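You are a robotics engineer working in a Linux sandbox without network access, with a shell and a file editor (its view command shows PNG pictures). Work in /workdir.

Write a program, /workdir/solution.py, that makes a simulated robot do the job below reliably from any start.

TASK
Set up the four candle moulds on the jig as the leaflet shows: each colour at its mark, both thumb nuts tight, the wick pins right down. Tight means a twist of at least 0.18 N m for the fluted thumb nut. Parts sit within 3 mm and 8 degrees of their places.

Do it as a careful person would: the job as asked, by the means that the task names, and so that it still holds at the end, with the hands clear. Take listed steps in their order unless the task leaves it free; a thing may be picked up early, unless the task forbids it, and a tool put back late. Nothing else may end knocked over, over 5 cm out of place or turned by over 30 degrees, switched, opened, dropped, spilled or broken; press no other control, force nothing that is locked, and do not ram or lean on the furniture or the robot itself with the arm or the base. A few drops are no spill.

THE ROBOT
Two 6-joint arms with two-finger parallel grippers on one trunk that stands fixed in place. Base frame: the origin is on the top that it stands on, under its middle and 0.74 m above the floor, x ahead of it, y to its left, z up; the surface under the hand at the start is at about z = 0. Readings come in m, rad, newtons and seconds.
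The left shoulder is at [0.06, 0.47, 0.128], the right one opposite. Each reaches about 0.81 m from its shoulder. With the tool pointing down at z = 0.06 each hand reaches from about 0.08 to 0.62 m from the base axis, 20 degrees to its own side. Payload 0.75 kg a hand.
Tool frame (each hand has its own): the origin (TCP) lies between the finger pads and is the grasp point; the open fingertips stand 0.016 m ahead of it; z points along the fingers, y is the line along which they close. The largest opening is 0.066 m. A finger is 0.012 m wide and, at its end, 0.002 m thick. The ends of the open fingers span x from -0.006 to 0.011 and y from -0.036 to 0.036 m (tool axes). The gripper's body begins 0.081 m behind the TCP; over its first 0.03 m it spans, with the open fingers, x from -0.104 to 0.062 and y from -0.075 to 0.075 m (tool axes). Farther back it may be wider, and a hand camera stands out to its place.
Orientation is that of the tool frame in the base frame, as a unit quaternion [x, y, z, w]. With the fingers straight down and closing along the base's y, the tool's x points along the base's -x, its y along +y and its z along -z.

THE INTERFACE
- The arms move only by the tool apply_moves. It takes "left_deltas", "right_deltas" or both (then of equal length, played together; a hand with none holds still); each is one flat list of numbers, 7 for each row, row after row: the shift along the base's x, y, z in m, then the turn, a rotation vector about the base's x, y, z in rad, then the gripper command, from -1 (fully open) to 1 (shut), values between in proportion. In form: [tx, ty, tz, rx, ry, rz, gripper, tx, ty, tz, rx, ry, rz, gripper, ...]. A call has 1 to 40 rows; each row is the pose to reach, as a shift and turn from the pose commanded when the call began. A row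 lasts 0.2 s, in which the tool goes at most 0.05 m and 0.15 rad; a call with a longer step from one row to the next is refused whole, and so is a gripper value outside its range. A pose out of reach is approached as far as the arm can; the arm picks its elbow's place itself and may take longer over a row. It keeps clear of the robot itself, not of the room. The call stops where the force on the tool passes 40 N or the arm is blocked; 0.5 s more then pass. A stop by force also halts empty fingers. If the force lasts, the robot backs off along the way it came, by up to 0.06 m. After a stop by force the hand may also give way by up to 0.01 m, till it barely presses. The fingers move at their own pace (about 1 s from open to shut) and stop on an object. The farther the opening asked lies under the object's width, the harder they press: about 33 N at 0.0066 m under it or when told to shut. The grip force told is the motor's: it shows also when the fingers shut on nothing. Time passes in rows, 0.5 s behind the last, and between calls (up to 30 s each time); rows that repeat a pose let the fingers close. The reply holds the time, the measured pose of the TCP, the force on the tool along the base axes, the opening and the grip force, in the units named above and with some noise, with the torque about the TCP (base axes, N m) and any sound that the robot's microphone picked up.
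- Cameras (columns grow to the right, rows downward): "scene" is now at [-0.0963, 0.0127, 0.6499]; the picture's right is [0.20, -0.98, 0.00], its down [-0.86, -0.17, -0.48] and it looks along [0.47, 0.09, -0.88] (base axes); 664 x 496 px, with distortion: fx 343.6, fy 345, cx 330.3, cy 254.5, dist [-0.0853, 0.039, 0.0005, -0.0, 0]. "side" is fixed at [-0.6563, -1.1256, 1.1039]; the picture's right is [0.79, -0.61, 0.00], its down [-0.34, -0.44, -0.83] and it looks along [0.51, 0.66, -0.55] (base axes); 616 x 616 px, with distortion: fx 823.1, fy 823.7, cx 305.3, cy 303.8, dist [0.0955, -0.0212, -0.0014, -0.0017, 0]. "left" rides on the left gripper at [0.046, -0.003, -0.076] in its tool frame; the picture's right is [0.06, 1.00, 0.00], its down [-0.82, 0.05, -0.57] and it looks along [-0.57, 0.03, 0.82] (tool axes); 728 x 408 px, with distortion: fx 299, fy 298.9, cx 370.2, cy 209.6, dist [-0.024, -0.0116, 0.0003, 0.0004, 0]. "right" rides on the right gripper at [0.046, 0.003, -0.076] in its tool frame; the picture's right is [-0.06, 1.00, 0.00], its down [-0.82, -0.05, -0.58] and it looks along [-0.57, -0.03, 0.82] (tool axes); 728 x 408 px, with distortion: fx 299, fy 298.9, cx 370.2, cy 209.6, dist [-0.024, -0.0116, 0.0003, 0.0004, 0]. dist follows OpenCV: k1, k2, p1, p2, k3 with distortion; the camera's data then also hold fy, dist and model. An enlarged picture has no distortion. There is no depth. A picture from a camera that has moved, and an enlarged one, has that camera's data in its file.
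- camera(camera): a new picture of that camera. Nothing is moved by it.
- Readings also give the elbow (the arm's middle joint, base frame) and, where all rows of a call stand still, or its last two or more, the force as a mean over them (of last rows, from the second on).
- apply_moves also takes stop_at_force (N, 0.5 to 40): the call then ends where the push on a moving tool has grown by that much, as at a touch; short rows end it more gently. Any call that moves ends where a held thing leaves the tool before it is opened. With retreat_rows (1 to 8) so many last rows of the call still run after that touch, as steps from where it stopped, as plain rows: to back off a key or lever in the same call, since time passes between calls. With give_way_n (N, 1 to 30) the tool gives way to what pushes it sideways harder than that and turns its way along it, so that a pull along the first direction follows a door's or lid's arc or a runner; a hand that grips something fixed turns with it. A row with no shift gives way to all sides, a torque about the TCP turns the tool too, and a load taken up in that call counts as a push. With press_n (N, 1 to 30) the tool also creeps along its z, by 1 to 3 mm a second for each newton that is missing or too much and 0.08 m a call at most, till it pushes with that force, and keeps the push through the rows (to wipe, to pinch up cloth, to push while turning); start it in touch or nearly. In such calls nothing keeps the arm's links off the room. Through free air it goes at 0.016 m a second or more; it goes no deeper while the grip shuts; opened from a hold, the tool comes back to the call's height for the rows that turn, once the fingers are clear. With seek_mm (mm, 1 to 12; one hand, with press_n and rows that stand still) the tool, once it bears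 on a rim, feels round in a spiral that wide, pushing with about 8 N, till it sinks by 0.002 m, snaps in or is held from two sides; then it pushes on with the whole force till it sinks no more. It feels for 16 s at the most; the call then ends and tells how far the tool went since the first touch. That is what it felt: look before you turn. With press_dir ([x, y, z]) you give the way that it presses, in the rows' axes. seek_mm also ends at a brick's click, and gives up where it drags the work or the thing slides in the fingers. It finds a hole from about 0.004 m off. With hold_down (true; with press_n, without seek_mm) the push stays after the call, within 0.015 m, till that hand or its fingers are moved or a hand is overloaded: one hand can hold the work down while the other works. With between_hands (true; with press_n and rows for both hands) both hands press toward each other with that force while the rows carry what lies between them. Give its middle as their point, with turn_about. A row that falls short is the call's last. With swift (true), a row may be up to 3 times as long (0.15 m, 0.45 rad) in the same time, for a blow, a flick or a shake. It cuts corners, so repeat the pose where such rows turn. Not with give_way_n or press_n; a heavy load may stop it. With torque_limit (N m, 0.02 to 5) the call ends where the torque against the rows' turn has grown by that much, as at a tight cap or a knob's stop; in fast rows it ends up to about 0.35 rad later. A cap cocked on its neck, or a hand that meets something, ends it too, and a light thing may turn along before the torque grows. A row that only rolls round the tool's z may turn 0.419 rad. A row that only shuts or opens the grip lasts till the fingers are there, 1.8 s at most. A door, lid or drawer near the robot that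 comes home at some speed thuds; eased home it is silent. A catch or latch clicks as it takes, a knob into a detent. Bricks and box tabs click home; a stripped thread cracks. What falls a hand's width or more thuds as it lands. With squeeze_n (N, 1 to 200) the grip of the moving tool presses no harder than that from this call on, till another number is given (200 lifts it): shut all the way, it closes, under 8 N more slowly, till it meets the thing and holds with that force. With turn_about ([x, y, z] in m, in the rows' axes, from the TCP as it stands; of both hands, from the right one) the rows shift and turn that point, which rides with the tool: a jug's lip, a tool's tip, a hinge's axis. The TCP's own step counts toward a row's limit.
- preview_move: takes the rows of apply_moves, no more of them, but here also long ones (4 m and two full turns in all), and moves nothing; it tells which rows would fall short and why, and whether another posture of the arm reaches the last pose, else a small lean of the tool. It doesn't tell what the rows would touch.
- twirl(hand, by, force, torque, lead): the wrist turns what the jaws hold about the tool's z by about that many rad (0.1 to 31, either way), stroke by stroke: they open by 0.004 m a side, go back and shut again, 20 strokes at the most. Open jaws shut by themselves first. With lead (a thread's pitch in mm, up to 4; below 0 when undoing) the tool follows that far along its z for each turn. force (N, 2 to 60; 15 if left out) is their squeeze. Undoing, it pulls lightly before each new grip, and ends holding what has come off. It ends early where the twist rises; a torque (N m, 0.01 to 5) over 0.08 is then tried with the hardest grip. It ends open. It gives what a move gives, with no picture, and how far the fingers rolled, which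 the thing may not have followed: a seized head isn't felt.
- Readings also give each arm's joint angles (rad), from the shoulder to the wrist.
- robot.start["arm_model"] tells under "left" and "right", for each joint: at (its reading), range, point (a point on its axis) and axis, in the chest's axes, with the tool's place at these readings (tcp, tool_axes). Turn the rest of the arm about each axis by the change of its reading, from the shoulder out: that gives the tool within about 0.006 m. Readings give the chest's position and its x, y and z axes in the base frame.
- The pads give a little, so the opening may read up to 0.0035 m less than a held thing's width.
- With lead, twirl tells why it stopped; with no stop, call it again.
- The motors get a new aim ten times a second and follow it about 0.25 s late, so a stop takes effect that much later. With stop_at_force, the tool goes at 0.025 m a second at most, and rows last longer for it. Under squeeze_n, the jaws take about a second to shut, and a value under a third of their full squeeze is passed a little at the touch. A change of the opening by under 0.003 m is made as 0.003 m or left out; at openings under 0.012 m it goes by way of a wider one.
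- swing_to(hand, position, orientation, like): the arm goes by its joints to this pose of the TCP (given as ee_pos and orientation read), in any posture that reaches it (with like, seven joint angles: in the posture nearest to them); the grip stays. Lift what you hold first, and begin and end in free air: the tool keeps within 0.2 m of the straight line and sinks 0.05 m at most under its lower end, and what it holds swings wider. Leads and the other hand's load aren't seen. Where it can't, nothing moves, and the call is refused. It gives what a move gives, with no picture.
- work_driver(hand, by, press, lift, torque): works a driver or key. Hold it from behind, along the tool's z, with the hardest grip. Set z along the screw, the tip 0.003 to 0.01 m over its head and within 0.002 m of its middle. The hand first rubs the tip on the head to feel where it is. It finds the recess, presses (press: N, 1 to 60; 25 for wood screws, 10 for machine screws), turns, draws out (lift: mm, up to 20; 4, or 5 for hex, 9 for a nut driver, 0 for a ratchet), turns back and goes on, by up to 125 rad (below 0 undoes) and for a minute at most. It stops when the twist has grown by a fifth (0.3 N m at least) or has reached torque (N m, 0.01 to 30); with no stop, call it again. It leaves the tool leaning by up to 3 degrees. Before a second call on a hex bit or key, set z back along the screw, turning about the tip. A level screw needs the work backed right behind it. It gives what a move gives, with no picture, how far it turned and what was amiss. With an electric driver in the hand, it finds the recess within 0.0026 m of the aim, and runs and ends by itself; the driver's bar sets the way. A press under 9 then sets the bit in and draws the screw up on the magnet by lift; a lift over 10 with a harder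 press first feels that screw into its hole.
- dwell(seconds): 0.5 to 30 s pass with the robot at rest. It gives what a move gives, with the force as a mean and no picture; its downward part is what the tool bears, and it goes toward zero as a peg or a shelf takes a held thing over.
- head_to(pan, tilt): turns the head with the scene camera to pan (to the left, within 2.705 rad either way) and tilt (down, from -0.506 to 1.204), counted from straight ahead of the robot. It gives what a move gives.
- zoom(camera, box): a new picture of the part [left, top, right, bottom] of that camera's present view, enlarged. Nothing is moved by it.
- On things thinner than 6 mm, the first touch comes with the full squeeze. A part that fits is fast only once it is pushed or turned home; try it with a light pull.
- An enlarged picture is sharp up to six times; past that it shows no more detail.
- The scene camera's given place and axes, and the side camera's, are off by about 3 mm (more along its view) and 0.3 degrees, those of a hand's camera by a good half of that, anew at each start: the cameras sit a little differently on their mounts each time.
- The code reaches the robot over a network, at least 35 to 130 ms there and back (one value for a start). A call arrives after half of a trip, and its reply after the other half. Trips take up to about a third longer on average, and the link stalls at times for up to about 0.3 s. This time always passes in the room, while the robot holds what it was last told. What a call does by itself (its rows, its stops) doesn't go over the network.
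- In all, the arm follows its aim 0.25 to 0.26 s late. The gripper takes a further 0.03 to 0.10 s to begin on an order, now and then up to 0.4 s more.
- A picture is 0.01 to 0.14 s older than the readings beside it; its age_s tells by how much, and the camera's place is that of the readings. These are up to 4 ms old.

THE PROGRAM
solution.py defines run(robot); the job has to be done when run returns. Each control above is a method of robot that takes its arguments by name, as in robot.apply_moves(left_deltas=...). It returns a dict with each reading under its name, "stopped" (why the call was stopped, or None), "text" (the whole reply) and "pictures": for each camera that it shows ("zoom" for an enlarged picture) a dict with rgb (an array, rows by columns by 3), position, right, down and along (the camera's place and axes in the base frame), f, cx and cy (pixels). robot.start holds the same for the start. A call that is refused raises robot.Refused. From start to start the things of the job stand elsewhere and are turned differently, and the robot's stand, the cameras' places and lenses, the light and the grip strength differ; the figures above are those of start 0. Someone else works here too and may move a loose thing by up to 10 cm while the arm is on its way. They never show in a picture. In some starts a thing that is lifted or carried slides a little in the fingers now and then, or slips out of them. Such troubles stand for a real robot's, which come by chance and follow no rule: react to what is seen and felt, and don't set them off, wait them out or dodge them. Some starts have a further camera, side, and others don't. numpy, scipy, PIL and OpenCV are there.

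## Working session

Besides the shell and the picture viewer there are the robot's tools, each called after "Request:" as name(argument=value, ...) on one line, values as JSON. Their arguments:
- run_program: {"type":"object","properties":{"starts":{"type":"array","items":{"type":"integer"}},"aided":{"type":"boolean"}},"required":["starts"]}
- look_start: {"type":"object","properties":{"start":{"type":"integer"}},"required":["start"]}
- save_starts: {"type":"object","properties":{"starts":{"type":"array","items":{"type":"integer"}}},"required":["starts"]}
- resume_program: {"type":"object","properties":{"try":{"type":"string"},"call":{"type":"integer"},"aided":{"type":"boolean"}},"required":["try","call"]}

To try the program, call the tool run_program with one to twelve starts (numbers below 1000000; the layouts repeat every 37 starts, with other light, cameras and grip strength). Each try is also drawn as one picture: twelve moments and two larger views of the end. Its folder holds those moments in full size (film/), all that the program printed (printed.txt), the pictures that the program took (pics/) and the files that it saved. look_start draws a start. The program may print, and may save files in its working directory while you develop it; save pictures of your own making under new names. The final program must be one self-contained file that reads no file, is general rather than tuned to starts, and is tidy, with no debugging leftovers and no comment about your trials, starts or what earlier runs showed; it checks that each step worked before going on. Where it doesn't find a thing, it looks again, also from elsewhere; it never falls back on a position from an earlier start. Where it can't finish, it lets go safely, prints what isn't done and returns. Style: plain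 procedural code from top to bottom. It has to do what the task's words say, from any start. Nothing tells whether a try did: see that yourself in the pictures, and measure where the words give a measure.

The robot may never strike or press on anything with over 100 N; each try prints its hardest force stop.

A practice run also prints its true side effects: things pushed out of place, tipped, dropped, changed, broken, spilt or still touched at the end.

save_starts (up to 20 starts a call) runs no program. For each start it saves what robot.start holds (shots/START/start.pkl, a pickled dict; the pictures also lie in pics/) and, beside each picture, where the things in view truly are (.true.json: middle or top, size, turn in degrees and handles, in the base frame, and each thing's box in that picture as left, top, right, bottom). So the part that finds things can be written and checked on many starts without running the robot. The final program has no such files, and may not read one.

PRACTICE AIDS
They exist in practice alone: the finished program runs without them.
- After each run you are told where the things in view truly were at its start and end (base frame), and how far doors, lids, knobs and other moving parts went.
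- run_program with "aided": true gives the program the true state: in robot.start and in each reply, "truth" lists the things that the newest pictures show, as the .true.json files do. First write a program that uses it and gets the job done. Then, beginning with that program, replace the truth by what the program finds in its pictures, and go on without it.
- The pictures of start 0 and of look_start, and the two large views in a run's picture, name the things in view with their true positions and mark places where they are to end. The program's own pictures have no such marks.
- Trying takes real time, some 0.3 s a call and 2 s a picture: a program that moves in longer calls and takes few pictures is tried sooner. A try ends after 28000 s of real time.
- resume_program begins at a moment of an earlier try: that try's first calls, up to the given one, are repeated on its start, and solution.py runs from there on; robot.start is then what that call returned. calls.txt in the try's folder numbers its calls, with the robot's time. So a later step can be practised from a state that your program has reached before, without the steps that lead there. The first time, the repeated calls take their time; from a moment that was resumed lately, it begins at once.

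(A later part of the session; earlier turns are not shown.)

```bash
cd /workdir; cat src/g_find.py src/h_survey.py
```

```text
# ---------------------------------------------------------------- finding things in a picture

JIG = jig_model()
HUE = {"bar": "iron", "nut": "brass", "pin": "black"}
SPAN = {"seal": 54 * MM, "tube": 48 * MM, "cap": 48 * MM, "bar": 26 * MM, "nut": 30 * MM, "pin": 18 * MM, "jig": 90 * MM}


def ramp(x, zero, one):
    return np.clip((x - zero) / (one - zero), 0, 1)


def wood_of(view):
    """The table's colour in a picture (logarithms), which all other colours are measured from."""
    c = np.log(view["rgb"][::4, ::4].reshape(-1, 3) + 12)
    red, blue = c[:, 0] - c[:, 1], c[:, 2] - c[:, 1]
    wooden = (red > 0) & (red < 0.3) & (blue < -0.13) & (blue > -0.6) & (c[:, 1] > 4.6)
    return np.median(c[wooden], 0) if wooden.sum() > 100 else np.log([222, 200, 156])


def likeness(view, hue):
    """For each pixel, how well it has one of the kit's colours (0 to 1)."""
    if "tint" not in view["cache"]:
        c = np.log(cv2.GaussianBlur(view["rgb"], (0, 0), 0.8) + 12) - np.float32(view.setdefault("wood", wood_of(view)))
        view["cache"]["tint"] = c[..., 0] - c[..., 1], c[..., 2] - c[..., 1], c.mean(2)
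    red, blue, light = view["cache"]["tint"]
    if hue == "pink":
        return ramp(blue, 0.05, 0.15) * ramp(red, -0.01, 0.05) * ramp(blue - 1.2 * red, 0.3, 0.18) * ramp(light, -1.5, -1.1)
    if hue == "purple":
        return ramp(blue - 1.2 * red, 0.1, 0.22) * ramp(red, -0.01, 0.05) * ramp(light, -1.5, -1.1)
    if hue == "teal":
        return ramp(red, -0.11, -0.18) * ramp(blue, -0.08, 0.02)
    if hue == "deep teal":
        return ramp(red, -0.25, -0.45) * ramp(blue, -0.15, 0.0)
    if hue == "yellow":
        return ramp(-blue - 2 * red, 0.03, 0.15) * ramp(blue, -0.03, -0.1)
    if hue == "brass":
        return ramp(blue, -0.3, -0.5) * ramp(red, 0.1, 0.2)
    if hue == "steel":
        return ramp(blue, 0.04, 0.14) * ramp(np.abs(red + 0.42 * blue), 0.14, 0.08) * ramp(light, -1.4, -1.1)
    if hue == "iron":
        return likeness(view, "steel") * ramp(light, -0.1, -0.3)
    if hue == "black":
        return ramp(light, -0.6, -0.9) * ramp(blue, -0.25, -0.1) * ramp(np.abs(red), 0.3, 0.2)
    return ramp(np.abs(red - 0.02), 0.16, 0.1) * ramp(blue, 0.15, 0.1) * ramp(blue, -0.4, -0.3)


def colour_map(view, hue):
    """Where a picture has a colour, leaving out the dark things that reach in from its border: those are the robot."""
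    if "robot" not in view["cache"]:
        dark = (likeness(view, "black") + likeness(view, "iron") > 0.3).astype(np.uint8)
        labels = cv2.connectedComponents(cv2.morphologyEx(dark, cv2.MORPH_CLOSE, np.ones((3, 3))))[1]
        view["cache"]["robot"] = np.isin(labels, np.r_[labels[0], labels[-1], labels[:, 0], labels[:, -1]]) & (labels > 0)
    return likeness(view, hue) * ~(view["cache"]["robot"] & (hue in ("black", "iron")))


def level_map(view, image, centre, radius, z, cell_size):
    """An image laid on the level z around a centre, and the place of each of its cells."""
    steps = np.arange(-radius, radius + cell_size / 2, cell_size)
    grid = np.stack(np.meshgrid(centre[0] + steps, centre[1] + steps, [z], indexing="ij"), -1)[:, :, 0]
    pixels = project(view, grid)
    return sample(image, pixels) * in_frame(view, pixels, 0), grid


def in_the_open(points):
    """Which points lie before the big things at the back of the table."""
    feet = cell.get("big things", np.zeros((0, 3)))
    feet = feet[feet[:, 2] == 0]
    front = np.full(400, np.inf)
    np.minimum.at(front, np.rint(feet[:, 1] / 0.01).astype(int) + 200, feet[:, 0])
    return points[:, 0] < front[np.rint(np.clip(points[:, 1], -1.9, 1.9) / 0.01).astype(int) + 200] - 5 * MM


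def likely_places(view, image, span, centre, radius, z, count, others=()):
    """The middles of the best patches of a size in an image of likeness, leaving out those that the other bodies make."""
    flat, grid = level_map(view, image, centre, radius + span, z, 3 * MM)
    eye = view["pose"][:3, 3]
    behind = eye + (grid[flat > 0.1] - eye) * (eye[2] + 2 * MM) / (eye[2] - z)
    flat[flat > 0.1] *= unhidden(eye, behind, others) & in_the_open(grid[flat > 0.1])
    size = span / (3 * MM)
    contrast = cv2.GaussianBlur(flat, (0, 0), 0.4 * size) - 0.8 * cv2.GaussianBlur(flat, (0, 0), 0.9 * size)
    peaks = (contrast >= cv2.dilate(contrast, np.ones((int(size / 2) | 1,) * 2))) & (contrast > 0.03)
    peaks &= length(grid[..., :2] - centre[:2]) < radius
    return grid[peaks][np.argsort(-contrast[peaks])[:count]]


def close_up(camera, view, point, radius):
    """An enlarged picture of what lies around a point in a camera's present view."""
    size = np.array(view["rgb"].shape[1::-1])
    half = size * np.clip(radius * view["f"][0] / carry(inverse(view["pose"]), point)[2] / size[1], 1 / 12, 0.49)
    middle = np.clip(project(view, point), half, size - half)
    picture = cell["robot"].zoom(camera=camera, box=np.r_[middle - half, middle + half].astype(int).tolist())["pictures"]["zoom"]
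    return dict(make_view(picture, view["pose"]), wood=view.setdefault("wood", wood_of(view)))


def patch_of(view, point, radius, grain=MM):
    """The part of a picture around a point, resampled so that a pixel there is about one grain."""
    scale = carry(inverse(view["pose"]), point)[2] / view["f"][0] / grain
    half = int(radius / grain)
    offset = half - scale * project(view, point)
    source = view["rgb"] if scale > 0.6 else cv2.blur(view["rgb"], (int(1 / scale + 0.5),) * 2)
    rgb = cv2.warpAffine(source, np.c_[np.eye(2) * scale, offset], (2 * half + 1,) * 2, borderMode=cv2.BORDER_REPLICATE)
    return dict(view, rgb=rgb, f=view["f"] * scale, centre=view["centre"] * scale + offset, cache={},
                wood=view.setdefault("wood", wood_of(view)))


def covered(view, bodies, stride=2):
    """Which pixels of a picture the bodies cover."""
    height, width = view["rgb"].shape[:2]
    pixels = np.stack(np.meshgrid(np.arange(0, width, stride), np.arange(0, height, stride)), -1)
    hidden = ~unhidden(view["pose"][:3, 3], onto_level(view, pixels, -2 * MM), bodies).reshape(pixels.shape[:2])
    return cv2.warpAffine(hidden.astype(np.float32), np.eye(2, 3) * stride, (width, height), borderMode=cv2.BORDER_REPLICATE)


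def colour_stencil(view, model, pose, free=1.0):
    """Weights that are positive on a body's image and negative on a seam around it; of a pin, only the head is black."""
    inside = covered(view, [(dict(model, solids=model["solids"][:1]) if model["black"] else model, pose)])
    seam = (cv2.dilate(inside, np.ones((11, 11))) - cv2.dilate(inside, np.ones((3, 3)))) * free
    return inside * free / max((inside * free).sum(), 0.4 * inside.sum(), 1) - 0.6 * seam / max(seam.sum(), 1)


def slid_onto(patch, hue, model, pose, z, reach):
    """The body shifted over the level z to where its colour and its edges match best, and how well they do."""
    _, pixels, normals = edges_in_view(patch, [(model, pose)])
    stencil = np.zeros(patch["rgb"].shape, np.float32)
    stencil[..., 0] = colour_stencil(patch, model, pose)
    doubled = np.c_[normals[:, 0] ** 2 - normals[:, 1] ** 2, 2 * normals[:, 0] * normals[:, 1]]
    np.add.at(stencil[..., 1:], tuple(np.rint(pixels[:, ::-1]).astype(int).T), 1.5 * doubled / max(len(pixels), 20))
    image = np.dstack([likeness(patch, hue), edge_energy(patch, 1.3)]).astype(np.float32)
    score = cv2.matchTemplate(image, stencil[reach:-reach, reach:-reach], cv2.TM_CCORR)
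    shift = np.array(np.unravel_index(score.argmax(), score.shape))[::-1] - reach
    middle = np.array(patch["rgb"].shape[:2]) // 2
    a, b = onto_level(patch, [middle, middle + shift], z)
    return score.max(), shifted(pose, b - a)


def middle_of(model, pose):
    return carry(pose, (model["points"].min(0) + model["points"].max(0)) / 2)


def radius_of(model):
    return length(np.ptp(model["points"], axis=0)) / 2


def colour_match(view, hue, model, pose, others):
    """How well a body's image has its colour and its surroundings have not, where other bodies do not hide them."""
    middle, radius = middle_of(model, pose), radius_of(model)
    patch, eye = patch_of(view, middle, radius + 10 * MM, max(MM, radius / 60)), view["pose"][:3, 3]
    nearer = [(m, p) for m, p in others if length(p[:3, 3] - eye) < length(pose[:3, 3] - eye) and m is not JIG]
    return float((likeness(patch, hue) * colour_stencil(patch, model, pose, 1 - covered(patch, nearer, 3))).sum())


def spot(view, kind, hue, model, stances, centre, radius, others=(), loose=(1.5 * MM, 0.5 * DEG), count=6):
    """The places within a radius where a thing may be, in one of the stances, as (score, pose), best first.

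    loose tells how far its height and its lean may differ from the stance's.
    """
    z = np.mean([middle_of(model, stance)[2] for stance in stances])
    grain = max(MM, radius_of(model) / 70)
    guesses, found = [], []
    for place in [np.r_[centre[:2], z], *likely_places(view, colour_map(view, hue), SPAN[kind], centre, radius, z, count, others)]:
        reach = int((8 * MM + 0.35 * radius_of(model)) / grain)
        patch = patch_of(view, place, radius_of(model) + (reach + 5) * grain, grain)
        starts = [shifted(stance, (place - middle_of(model, stance)) * [1, 1, 0]) for stance in stances]
        guesses.append(max((slid_onto(patch, hue, model, pose, z, reach) for pose in starts), key=lambda guess: guess[0]))
    for rough, pose in sorted(guesses, key=lambda guess: -guess[0]):
        middle = middle_of(model, pose)
        if rough > 0.35 and len(found) < 5 and all(length(middle_of(model, other) - middle) > 4 * MM for _, other in found):
            coarse = 2.5 * grain * view["f"][0] / length(middle - view["pose"][:3, 3])
            motion, share, _ = fit_edges([view], [(model, pose)], [4 * MM, 4 * MM, loose[0], loose[1], loose[1], 8 * DEG], others,
                                         middle, (max(4, 1.5 * coarse), max(3, coarse), 3, 2, 2))
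            found.append((share * max(colour_match(view, hue, model, motion @ pose, others), 0) ** 0.5, motion @ pose))
    return sorted(found, key=lambda fit: -fit[0])


def period_of(part):
    """The least turn about its axis that leaves a part the same; nothing for a round one."""
    sides = {"bar": 2, "nut": 12, "pin": 0}.get(part["kind"], SIDES.get(part["colour"]))
    return 2 * np.pi / sides if sides else 0.0


def like(part, pose, model_pose):
    """Of the poses in which a part looks the same as in this one, that which is nearest to the model pose."""
    turn, period = yaw_of(inverse(pose) @ model_pose), period_of(part)
    return spun(pose, turn - wrap(turn, period) if period else turn)


def flipped(part, pose):
    """The part upside down in the same space."""
    return pose @ make_pose([0, 0, HEIGHT[part["kind"]] * MM], np.diag([1.0, -1, -1]))


def lowest_of(part, pose):
    return carry(pose, part["model"]["points"])[:, 2].min() - 0.4 * MM


def resting(part, pose, point):
    """The pose shifted so that the part rests on a level with its middle over a point of that level."""
    return shifted(pose, point - np.r_[middle_of(part["model"], pose)[:2], lowest_of(part, pose)])


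def turned_stances(stance, period, step):
    return [make_pose([0, 0, 0], rot_z(yaw)) @ stance for yaw in np.linspace(0, period, max(1, round(period / step)), False)]


def upright_stances(part):
    """A part standing on the table."""
    return turned_stances(np.eye(4), period_of(part), (9 if part["kind"] == "bar" else 15) * DEG)


def lying_stances(part):
    """A tube on its side."""
    return turned_stances(make_pose([0, 0, (BORE[part["colour"]] + 3.3) * MM], rot_y(90 * DEG)), np.pi, 12 * DEG)


def new_part(kind, colour=None):
    return {"kind": kind, "colour": colour, "name": f"{colour} {kind}" if colour else kind, "model": part_model(kind, colour),
            "hue": "deep teal" if colour == "teal" and kind != "tube" else HUE.get(kind, colour),
            "pose": None, "last seen": None, "seat": None, "stopovers": 0, "mishaps": 0, "hunts": 0}


def spot_part(view, part, stances, centre, radius, others=(), **options):
    return spot(view, part["kind"], part["hue"], part["model"], stances, centre, radius, others, **options)


def big_things(view, beyond):
    """Points on the leaflet, the box, the tins and the walls: the feet of all that is large and not table."""
    strange = (1 - likeness(view, "wood")) * (1 - likeness(view, "black"))
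    flat, grid = level_map(view, strange, np.array([beyond + 0.1, 0.1]), 0.9, 0.0, 4 * MM)
    mask = cv2.morphologyEx((flat > 0.5).astype(np.uint8), cv2.MORPH_CLOSE, np.ones((3, 3)))
    mask = cv2.morphologyEx(mask, cv2.MORPH_OPEN, np.ones((3, 25)))
    mask = cv2.morphologyEx(mask, cv2.MORPH_CLOSE, np.ones((15, 3)))
    mask = cv2.morphologyEx(mask, cv2.MORPH_OPEN, np.ones((17, 25))) * (grid[..., 0] > beyond)
    feet = grid[(np.cumsum(mask, 0) == 1) & (mask > 0)][::2]
    return np.vstack([feet + [0.15 * z, 0, z] for z in np.arange(0.0, 0.26, 0.015)])


# ---------------------------------------------------------------- the survey of the table

SURE, LIKELY = 0.55, 0.42
TABLE_REACH = 0.72

parts = []
places = []


def rack_model():
    model = new_model()
    add_prism(model, 4, (12, 85), 0, RACK_TOP)
    return model


RACK = rack_model()


def head_view(picture):
    view = make_view(picture)
    view["pose"] = view["read"] @ cell.get("head error", np.eye(4))
    return view


def panorama():
    """The head camera's whole view in three times the detail, put together from nine enlarged pictures."""
    plain = cell["plain"] = head_view(cell["robot"].camera(camera="scene")["pictures"]["scene"])
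    height, width = plain["rgb"].shape[:2]
    f, size = 3 * plain["f"][0], (3 * width, 3 * height)
    total, weight = np.zeros(size[::-1] + (3,), np.float32), np.full(size[::-1], 1e-6, np.float32)
    for left in np.linspace(0, 0.64 * width, 3):
        for top in np.linspace(0, 0.64 * height, 3):
            box = [int(left), int(top), int(left + 0.36 * width), int(top + 0.36 * height)]
            tile = head_view(cell["robot"].zoom(camera="scene", box=box)["pictures"]["zoom"])
            scale = f / tile["f"][0]
            warp = np.c_[np.eye(2) * scale, 3 * plain["centre"] - scale * tile["centre"]]
            rows, columns = (np.minimum(np.arange(n), np.arange(n)[::-1]) for n in tile["rgb"].shape[:2])
            fade = cv2.warpAffine(np.minimum.outer(rows, columns).astype(np.float32), warp, size)
            total += cv2.warpAffine(tile["rgb"], warp, size, borderMode=cv2.BORDER_REPLICATE) * fade[..., None]
            weight += fade
    return dict(plain, rgb=total / weight[..., None], f=np.array([f, f]), centre=3 * plain["centre"], dist=np.zeros(5), cache={})


def find_jig(view):
    """Finds the jig, and from its standing level on the table how far the head camera is off."""
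    stances = [make_pose([0, 0, 0], rot_z(yaw)) for yaw in np.arange(-24, 25, 6) * DEG]
    found = spot(view, "jig", "steel", JIG, stances, np.array([0.28, 0.0]), 0.4, loose=(4 * MM, 0.4 * DEG), count=8)
    if not found or found[0][0] < SURE:
        return False
    seen, along = found[0][1], view["pose"][:3, 2]
    cell["jig"] = make_pose(seen[:3, 3] - along * seen[2, 3] / along[2], rot_z(yaw_of(seen)))
    view["pose"] = cell["plain"]["pose"] = cell["jig"] @ inverse(seen) @ view["pose"]
    cell["head error"] = inverse(view["read"]) @ view["pose"]
    cell["big things"] = big_things(view, cell["jig"][0, 3] + 0.12)
    return True


def list_the_work():
    """The parts, and their places in the order of the leaflet."""
    for kind in SEAT_Z:
        spots = [(None, y) for y in STUD_Y] if kind in ("bar", "nut") else STATION_Y.items()
        for colour, y in spots:
            part = new_part(kind, None if kind == "pin" else colour)
            name = f"{colour} {kind}" if colour else f"{'left' if y > 0 else 'right'} {kind}"
            pose = cell["jig"] @ make_pose([0, y * MM, SEAT_Z[kind] * MM], rot_z(90 * DEG))
            parts.append(part)
            places.append({"kind": kind, "colour": part["colour"], "name": name, "y": y, "pose": pose, "part": None})


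def body_of(part):
    return part["model"], part["pose"]


def lose(part):
    """Forgets where a part is, but not where it was last."""
    if part["seat"]:
        part["seat"]["part"] = None
    if part["pose"] is not None:
        part["last seen"] = middle_of(*body_of(part))
    part["seat"] = part["pose"] = None


def fixed_bodies():
    """The jig and what is seated on it."""
    return [(JIG, cell["jig"])] + [body_of(part) for part in parts if part["seat"]]


def loose_parts():
    held = [arm["holds"] for arm in arms.values()]
    return [part for part in parts if not part["seat"] and not any(part is other for other in held)]


def loose_bodies():
    """The rack and the parts that are known to lie about."""
    rack = [(RACK, cell["rack"])] if "rack" in cell else []
    return rack + [body_of(part) for part in loose_parts() if part["pose"] is not None]


def all_bodies(but=None):
    return [body for body in fixed_bodies() + loose_bodies() if but is None or body[1] is not but["pose"]]


def near(bodies, point, radius):
    return [(model, pose) for model, pose in bodies if length((middle_of(model, pose) - point)[:2]) < radius + radius_of(model)]


def is_taken(part, pose):
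    """Whether another part is already known to be there."""
    middle = middle_of(part["model"], pose)
    return any(length(middle_of(*body_of(other)) - middle) < 0.35 * (SPAN[part["kind"]] + SPAN[other["kind"]])
               for other in parts if other is not part and other["pose"] is not None and not other["seat"])


def levelled(part, pose, stance):
    """A pose that was fitted, put back on the stance's height and lean."""
    turned = make_pose([0, 0, 0], rot_z(yaw_of(pose @ inverse(stance)))) @ stance
    return shifted(turned, (middle_of(part["model"], pose) - middle_of(part["model"], turned)) * [1, 1, 0])


def sightings(view, part, others, odd):
    """Where on the table a part may be, as (score, pose); odd says whether it may also have fallen over."""
    kinds = [upright_stances(part)] + ([lying_stances(part)] if odd and part["kind"] == "tube" else [])
    return [(score, levelled(part, pose, stances[0])) for stances in kinds
            for score, pose in spot_part(view, part, stances, cell["jig"][:3, 3], TABLE_REACH, others)]


def recognise(view, wanted):
    """Gives each wanted part the place that matches it best: first the plain cases, then those half hidden or fallen."""
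    for least, odd in ((SURE, False), (LIKELY, True)):
        missing, bodies = [part for part in wanted if part["pose"] is None], all_bodies()
        found = {part["name"]: part for part in missing}
        found = {name: sightings(view, part, bodies, odd) for name, part in found.items()}
        for score, pose, part in sorted([(*fit, part) for part in missing for fit in found[part["name"]]], key=lambda fit: -fit[0]):
            if score > least and part["pose"] is None and not is_taken(part, pose):
                part["pose"] = pose


def is_there(view, part, pose, slack, least):
    """Whether a part is seen at about a pose; nothing where it would be too well hidden to tell."""
    body, middle = (part["model"], pose), middle_of(part["model"], pose)
    others = near(all_bodies(part), middle, 0.12)
    if len(edges_in_view(view, [body], others)[0]) < max(0.3 * len(edges_in_view(view, [body])[0]), 20):
        return None
    motion, share, _ = fit_edges([view], [body], [slack, slack, 0.5 * MM, 0.3 * DEG, 0.3 * DEG, 2 * DEG], others, middle, (5, 3, 2, 2))
    colour = max(colour_match(view, part["hue"], part["model"], motion @ pose, others), 0)
    return bool(share * colour ** 0.5 > least and length(carry(motion, middle) - middle) < 3 * slack)


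def pins_in(rack):
    return [rack @ make_pose([0, y * RACK_PITCH * MM, PIN_FOOT * MM]) for y in (-1.5, -0.5, 0.5, 1.5)]


def find_rack(view):
    """The rack is under a row of evenly spaced black heads."""
    pin, best = part_model("pin"), (0.5, None)
    heads = likely_places(view, colour_map(view, "black"), SPAN["pin"], cell["jig"][:3, 3], TABLE_REACH, (PIN_FOOT + 100) * MM, 40)
    for a, b in itertools.combinations(heads * [1, 1, 0], 2):
        for share in (-0.5, 0.5, 1.5) if abs(length(b - a) - RACK_PITCH * MM) < 7 * MM else ():
            rack = make_pose(a + share * (b - a), rot_z(np.arctan2(a[0] - b[0], b[1] - a[1])))
            motion, fitted, _ = fit_edges([view], [(RACK, rack)] + [(pin, pose) for pose in pins_in(rack)],
                                          [4 * MM, 4 * MM, 0.2 * MM, 0.1 * DEG, 0.1 * DEG, 4 * DEG], reaches=(12, 8, 4, 3, 2))
            best = max(best, (fitted, motion @ rack), key=lambda fit: fit[0])
    if best[1] is not None:
        cell["rack"] = make_pose(best[1][:3, 3] * [1, 1, 0], rot_z(yaw_of(best[1])))


def find_pins(view, wanted):
    """Gives the wanted pins those holes of the rack that are seen to have one."""
    if "rack" not in cell:
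        find_rack(view)
    for pose in pins_in(cell["rack"]) if "rack" in cell else ():
        if wanted and not is_taken(wanted[0], pose) and is_there(view, wanted[0], pose, 2.5 * MM, 0.25):
            wanted.pop(0)["pose"] = pose


def look_round(pan, tilt):
    """Turns the head and takes in its whole view, placed by the jig where that is in sight."""
    take_readings(cell["robot"].head_to(pan=float(pan), tilt=float(tilt)))
    view = panorama()
    if "jig" in cell:
        motion, share, _ = fit_edges([view], fixed_bodies(), [2 * MM] * 3 + [0.2 * DEG] * 3, (), view["pose"][:3, 3], (8, 5, 3, 2))
        view["pose"] = inverse(motion) @ view["pose"] if share > 0.5 else view["pose"]
    return view


def check_seats(view):
    """A seated part that has nothing on it may have been knocked off."""
    filled = [place for place in places if place["part"]]
    for index, place in enumerate(filled):
        bare = not any(abs(other["y"] - place["y"]) < 50 for other in filled[index + 1:])
        if bare and is_there(view, place["part"], place["part"]["pose"], 1.2 * MM, 0.2) is False:
            place["part"]["mishaps"] = 2
            lose(place["part"])


def survey():
    """With both hands out of the way, finds the jig and the loose parts from the head camera.

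    A part that has had two mishaps may lie anyhow, and is left to the hunt.
    """
    for hand in HANDS:
        park(hand)
    for pan in (np.arctan2(cell["jig"][1, 3], 0.75),) if "jig" in cell else (0.05, 0.5, -0.4):
        view = look_round(pan, 1.0)
        if "jig" in cell or find_jig(view):
            break
    else:
        raise Trouble("the jig is not to be found")
    if not places:
        list_the_work()
    check_seats(view)
    for part in loose_parts():
        if part["pose"] is not None and (part["mishaps"] > 1 or is_there(view, part, part["pose"], 2.5 * MM, 0.3) is False):
            lose(part)
    wanted = [part for part in loose_parts() if part["pose"] is None and part["mishaps"] < 2]
    find_pins(view, [part for part in wanted if part["kind"] == "pin"])
    recognise(view, [part for part in wanted if part["kind"] != "pin"])
```

```bash
cd /workdir; cat src/i_plan.py
```

```text
# ---------------------------------------------------------------- choosing hand, grip and way

PINCH_Z = {"seal": 5.5, "tube": 56, "cap": 10, "bar": 5.5, "nut": 10.5, "pin": 100}
TIPS_Z = {"seal": 2.0, "tube": 42, "cap": 4.5, "bar": 1.2, "nut": 3, "pin": 92.5}
MOUTH_Z = {"seal": SPIGOT_TOP, "tube": SPIGOT_TOP, "cap": 94, "bar": STUD_TOP, "nut": STUD_TOP, "pin": 111}
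TILTS = (0, 8, -8, 16, -16, 24, -24, 32, -32)
PIN_TILTS = (0, 8, -8, 16, 24, -48, -56)
ODD_TILTS = tuple(sorted(range(-144, 145, 8), key=abs))
OVER_ALL = 0.16
TOO_COSTLY, HOPELESS = 45.0, 1000.0

failed_grips = []


def width_of(part):
    """What lies between the pads; a seal would squash, so it is taken by its wall."""
    wall = {"tube": 3.3, "cap": 4.9}.get(part["kind"])
    return MM * (2 * (BORE[part["colour"]] + wall) if wall else {"seal": 8, "bar": 20, "nut": 28.8, "pin": 17.6}[part["kind"]])


def offset_of(part):
    """How far from a part's axis the fingers meet."""
    return (BORE[part["colour"]] + 4) * MM if part["kind"] == "seal" else 0.0


def hold_of(part, twist, tilt, cant, side):
    """A grip, as the tool's pose in the part's own frame, with the lowest corner of the fingertips at its proper height."""
    kind = part["kind"]
    R = attitude(twist + (0 if kind == "bar" else 90 * DEG), tilt, cant)
    room = (PINCH_Z[kind] - TIPS_Z[kind] - 7 * abs(np.sin(tilt))) * MM - (width_of(part) / 2 + 4 * MM) * abs(np.sin(cant))
    depth = np.clip(room / max(np.cos(tilt), 0.01), 4 * MM if abs(tilt) > 36 * DEG else -1, TIP)
    return make_pose([0, 0, PINCH_Z[kind] * MM] - R @ [1.5 * MM, side * offset_of(part), TIP - depth], R)


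def styles_for(part, pose, onto_jig):
    """The twists (onto the corners), tilts, cants and sides that a part may be held with.

    A pin goes onto the jig only at tilts at which the hand's camera sees its point.
    """
    kind, odd = part["kind"], not stands(pose)
    tilts = PIN_TILTS if kind == "pin" and onto_jig else ODD_TILTS if odd and not onto_jig else TILTS
    cants = (0, 10, -10, 16, -16) if kind == "bar" and not onto_jig else (0,)
    twists = (0, 30) if odd and part["colour"] == "yellow" and kind != "seal" else (0,)
    return [(twist * DEG, tilt * DEG, cant * DEG, side) for twist in twists for cant in cants for tilt in tilts
            for side in ((1, -1) if kind == "seal" else (0,))]


def look_alikes(part, pose):
    """The poses in which a part fills the same space."""
    ends = [pose, flipped(part, pose)] if part["kind"] in REVERSIBLE and pose[2, 2] < 0.8 else [pose]
    return [spun(end, spin) for end in ends for spin in np.arange(0, 2 * np.pi - 0.01, period_of(part) or 15 * DEG)]


def obstacles(but=None):
    """Points on everything that the hand must not touch."""
    ring = np.c_[np.cos(np.arange(0, 6.28, 0.1)), np.sin(np.arange(0, 6.28, 0.1)), np.zeros(63)]
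    columns = [(np.zeros(3), 0.045, 0.04), (np.zeros(3), 0.025, 0.4)]
    columns += [(SHOULDER[hand] * [1, 1, 0], radius, top) for hand in HANDS for radius, top in ((0.105, 0.025), (0.075, 0.17))]
    points = [foot + ring * radius + [0, 0, z] for foot, radius, top in columns for z in np.arange(top, 0, -0.02)]
    bodies = all_bodies(but)
    return np.vstack(points + [cell["big things"]] + [outline(model, pose, np.array([0, 0, 1.0]))[0] for model, pose in bodies])


def around(points, pose):
    """The obstacles that matter for a grip on a part at a pose; the spigot that it sits on does not."""
    distance = length(points[:, :2] - pose[:2, 3])
    at_station = stands(pose) and any(length(place["pose"][:2, 3] - pose[:2, 3]) < 4 * MM for place in places)
    return points[(distance < 0.3) & ((distance > 0.032 * at_station) | (points[:, 2] > (SPIGOT_TOP + 1) * MM))]


def floor_at(points):
    """The height of the table, or of the jig's plate, under each point."""
    return PLATE_TOP * MM * (np.abs(carry(inverse(cell["jig"]), points)[..., :2]) < [0.046, 0.171]).all(-1)


def fingertips(tool, opening):
    return carry(tool, [[x * MM, side * (opening / 2 + 2 * MM), TIP] for x in (-4, 8.5) for side in (-1, 1)])


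def off_the_floor(tool, opening):
    """The tool drawn back along its fingers until their tips are clear of the floor."""
    tips = fingertips(tool, opening)
    lack = max((floor_at(tips) + 1.0 * MM - tips[:, 2]).max(), 0)
    return shifted(tool, tool[:3, 2] * lack / tool[2, 2])


def clearance(tool, opening, points):
    """How far the hand stays from the points, and all but its fingertips from the table."""
    model, local = hand_model(round(opening / MM)), carry(inverse(tool), points)
    local = local[(np.abs(local - [-0.025, 0, -0.1]) < [0.11, 0.1, 0.14]).all(1)]
    gaps = [(local @ planes[:, :3].T - planes[:, 3]).max(1).min() for planes, _ in model["solids"] if len(local)]
    return min(gaps + [carry(tool, model["corners"])[:, 2].min(), 0.02])


def crowding(tool, width, points):
    """A cost for how near the hand comes to other things with a thing of that width, and the opening to come and go with."""
    poses, options = (tool, shifted(tool, [0, 0, 0.025]), shifted(tool, -0.03 * tool[:3, 2])), []
    for spare, price in ((12 * MM, 0), (7 * MM, 1.5)):
        room = min(clearance(pose, min(width + spare, FULL_OPEN), points) for pose in poses)
        options.append((price + 8 * ramp(room, 10 * MM, 0) ** 2 + 3 * max(0, -room / MM), min(width + spare, FULL_OPEN)))
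        if room > 6 * MM:
            break
    return min(options)


def strain(hand, tool, rise, bound=HOPELESS):
    """A cost that grows as the tool slants, and as its pose, or the one above it, comes near the arm's limits."""
    slant = np.square(np.arcsin(np.clip(tool[2, :2], -1, 1)) / [14 * DEG, 7 * DEG]).sum() / 2
    if tool[2, 2] > -np.cos(63 * DEG) or abs(tool[2, 1]) > 0.55 or slant > bound or margin_of(backward(hand, tool)) < -0.25:
        return HOPELESS
    low, high = joints_for(hand, tool), joints_for(hand, shifted(tool, [0, 0, rise]))
    if min(margin_of(low), margin_of(high)) < 0:
        return HOPELESS
    elbow = 6 * ramp(high[2], 1.2, LOWEST[2]) ** 2 + 6 * ramp(max(low[2], high[2]), 2.55, HIGHEST[2]) ** 2
    failures = sum(other == hand and length(gap(tool, failed) / [0.02, 0.02, 0.02, 0.3, 0.3, 0.3]) < 1 for other, failed in failed_grips)
    return slant + elbow + 3 * ramp(abs(low[5]), 2.7, HIGHEST[5]) + 0.1 * abs(low[5]) + abs(low[3]) + 12 * failures


def rise_at(part, pose):
    """How far a part has to go straight up to be clear of where it is."""
    if stands(pose) and pose[2, 3] > 10 * MM:
        return max(MOUTH_Z[part["kind"]] * MM - pose[2, 3], 5 * MM) + 12 * MM
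    return RACK_TOP * MM + 5 * MM if stands(pose) and part["kind"] == "pin" else 0.025


def best_grip(hand, part, pose, hold, width, points, bound=HOPELESS):
    """The best way for a hand to have a part in this hold at a pose, or at one that looks the same."""
    best, rise, poses = {"cost": HOPELESS}, rise_at(part, pose), look_alikes(part, pose)
    for least, index in sorted((strain(hand, other @ hold, rise, bound), index) for index, other in enumerate(poses)):
        if least < min(bound, best["cost"], TOO_COSTLY):
            tool = off_the_floor(poses[index] @ hold, width + 7 * MM)
            drawn = length(tool[:3, 3] - (poses[index] @ hold)[:3, 3])
            depth = TIP - carry(inverse(tool) @ poses[index], [0, 0, PINCH_Z[part["kind"]] * MM])[2]
            cost, opening = crowding(tool, width, around(points, pose))
            cost += least + 8 * np.clip(min(3 * MM - depth, drawn - 0.5 * MM) / MM, 0, None)
            if cost < min(best["cost"], TOO_COSTLY):
                best = {"cost": cost, "pose": poses[index], "tool": tool, "width": width, "opening": opening}
    return best


def best_leg(part, start, target, points, bound, takes):
    """The best way, if it costs less than the bound, for one hand to take a part from a pose to a target.

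    takes keeps the grips at that pose from one target to the next.
    """
    best = {"cost": bound}
    for style in styles_for(part, start, "kind" in target):
        for hand in HANDS:
            width = width_of(part) / np.cos(style[0])
            if (hand, style) not in takes:
                takes[hand, style] = best_grip(hand, part, start, hold_of(part, *style), width, points, best["cost"])
            take = takes[hand, style]
            if take["cost"] < best["cost"]:
                hold = inverse(take["pose"]) @ take["tool"]
                put = best_grip(hand, part, target["pose"], hold, width, points, best["cost"] - take["cost"])
                if take["cost"] + put["cost"] < best["cost"]:
                    best = {"cost": take["cost"] + put["cost"], "part": part, "hand": hand, "take": take, "to": target}
    return best


def free_spots(radius, points, middle=None):
    """Bare places on the table, those first that both hands reach best, or that are nearest to a middle."""
    grid = np.stack(np.meshgrid(np.arange(0.04, 0.56, 0.015), np.arange(-0.6, 0.6, 0.015), [0.0]), -1).reshape(-1, 3)
    room = cKDTree(points[points[:, 2] < 0.14][:, :2]).query(grid[:, :2])[0] - radius
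    far = np.max([length((grid - SHOULDER[hand])[:, :2]) for hand in HANDS], 0) if middle is None else length((grid - middle)[:, :2])
    order, spots = np.argsort(far + 1.5 * np.maximum(0.045 - room, 0)), []
    for index in order[(room[order] > 0.014) & (floor_at(grid[order]) == 0)]:
        if len(spots) < 4 and all(length(grid[index] - other) > 0.04 for other in spots):
            spots.append(grid[index])
    return spots


def standing_stopovers(part, points, middle=None):
    """Bare places where a part can be stood to change hands or grips."""
    yaws = np.linspace(0, period_of(part), 3 if period_of(part) > 1 else 1, False)
    spots = [] if part["kind"] == "pin" else free_spots(length(part["model"]["points"][:, :2]).max(), points, middle)
    return [{"pose": make_pose(point, rot_z(yaw)), "rest": make_pose(point, rot_z(yaw)), "price": 0} for point in spots for yaw in yaws]


def leaning_stopovers(part, points, middle=None):
    """Ways to put down a part that cannot be stood: when let go, a long one sinks onto its side and a flat one onto its foot."""
    long, stopovers = part["kind"] in ("tube", "pin"), []
    for point in free_spots(radius_of(part["model"]) + 10 * MM, points, middle):
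        for yaw in np.arange(0, 360, 45) * DEG:
            leans = (90, 70, 55) if long else (0, 35, 55, 68, 78)
            poses = [resting(part, make_pose([0, 0, 0], rot_z(yaw) @ rot_y(lean * DEG) @ rot_z(90 * DEG)), point) for lean in leans]
            stopovers += [{"pose": pose, "rest": poses[0] if long else make_pose(point), "price": 8 * long + ((lean - leans[0]) / 20) ** 2}
                          for lean, pose in zip(leans, poses) if lean]
    return stopovers


def plan_move(part, place):
    """The next move toward a place: straight there, or to a stopover if that is far better.

    A pin stops over in another mould, other parts on the table.
    """
    points, takes = obstacles(but=part), {}
    best = best_leg(part, part["pose"], place, points, HOPELESS, takes)
    detour = 5 + 10 * part["stopovers"]
    moulds = [other for other in places if other["kind"] == part["kind"] == "pin" and other["part"] is None and other is not place]
    for worth, stopovers in ((2, lambda: moulds + standing_stopovers(part, points)), (40, lambda: leaning_stopovers(part, points))):
        onwards = {}
        for stopover in stopovers() if best["cost"] > detour + worth else []:
            extra, rest = detour + stopover.get("price", 0), stopover.get("rest", stopover["pose"])
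            leg = best_leg(part, part["pose"], stopover, points, best["cost"] - extra, takes)
            if "hand" in leg:
                if rest.tobytes() not in onwards:
                    onwards[rest.tobytes()] = best_leg(part, rest, place, points, min(best["cost"] - extra, 2 * TOO_COSTLY), {})["cost"]
                cost = leg["cost"] + extra + onwards[rest.tobytes()]
                best = min(best, dict(leg, cost=cost), key=lambda move: move["cost"])
    return best


def next_move(kind):
    """The best move toward one of the empty places for a kind of part; a part that lies on the jig goes first.

    The pins go first to the moulds farthest from their rack, so that the nearer ones can serve as stopovers.
    """
    empty = [place for place in places if place["kind"] == kind and place["part"] is None]
    spare = [part for part in loose_parts() if part["kind"] == kind and part["pose"] is not None]
    strays = [part for part in spare if floor_at(middle_of(*body_of(part))) > 0]
    if kind == "pin":
        order = sorted((place for place in places if place["kind"] == kind),
                       key=lambda place: -length(place["pose"][:2, 3] - cell.get("rack", np.eye(4))[:2, 3]))
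        first = [place["part"] for place in order].index(None)
        empty, spare = [order[first]], [place["part"] for place in order[first:] if place["part"]] + spare
    best = {"cost": HOPELESS}
    for choice in (strays, spare):
        if best["cost"] > 100:
            for place in empty:
                for part in choice:
                    if part["colour"] == place["colour"] and best["cost"] > 4:
                        best = min(best, plan_move(part, place), key=lambda move: move["cost"])
    return best


def clearing_move(kind):
    """A move that takes another part from beside one that no hand gets at."""
    best = {"cost": HOPELESS}
    known = [part for part in loose_parts() if part["pose"] is not None]
    for other in known:
        middle, points, takes = middle_of(*body_of(other)), obstacles(), {}
        if any(part is not other and part["kind"] == kind and near([body_of(part)], middle, 0.07) for part in known):
            for stopover in standing_stopovers(other, points):
                leg = best_leg(other, other["pose"], stopover, obstacles(but=other), HOPELESS, takes)
                best = min(best, dict(leg, cost=leg["cost"] + 20 * other["stopovers"]), key=lambda move: move["cost"])
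    return best
```

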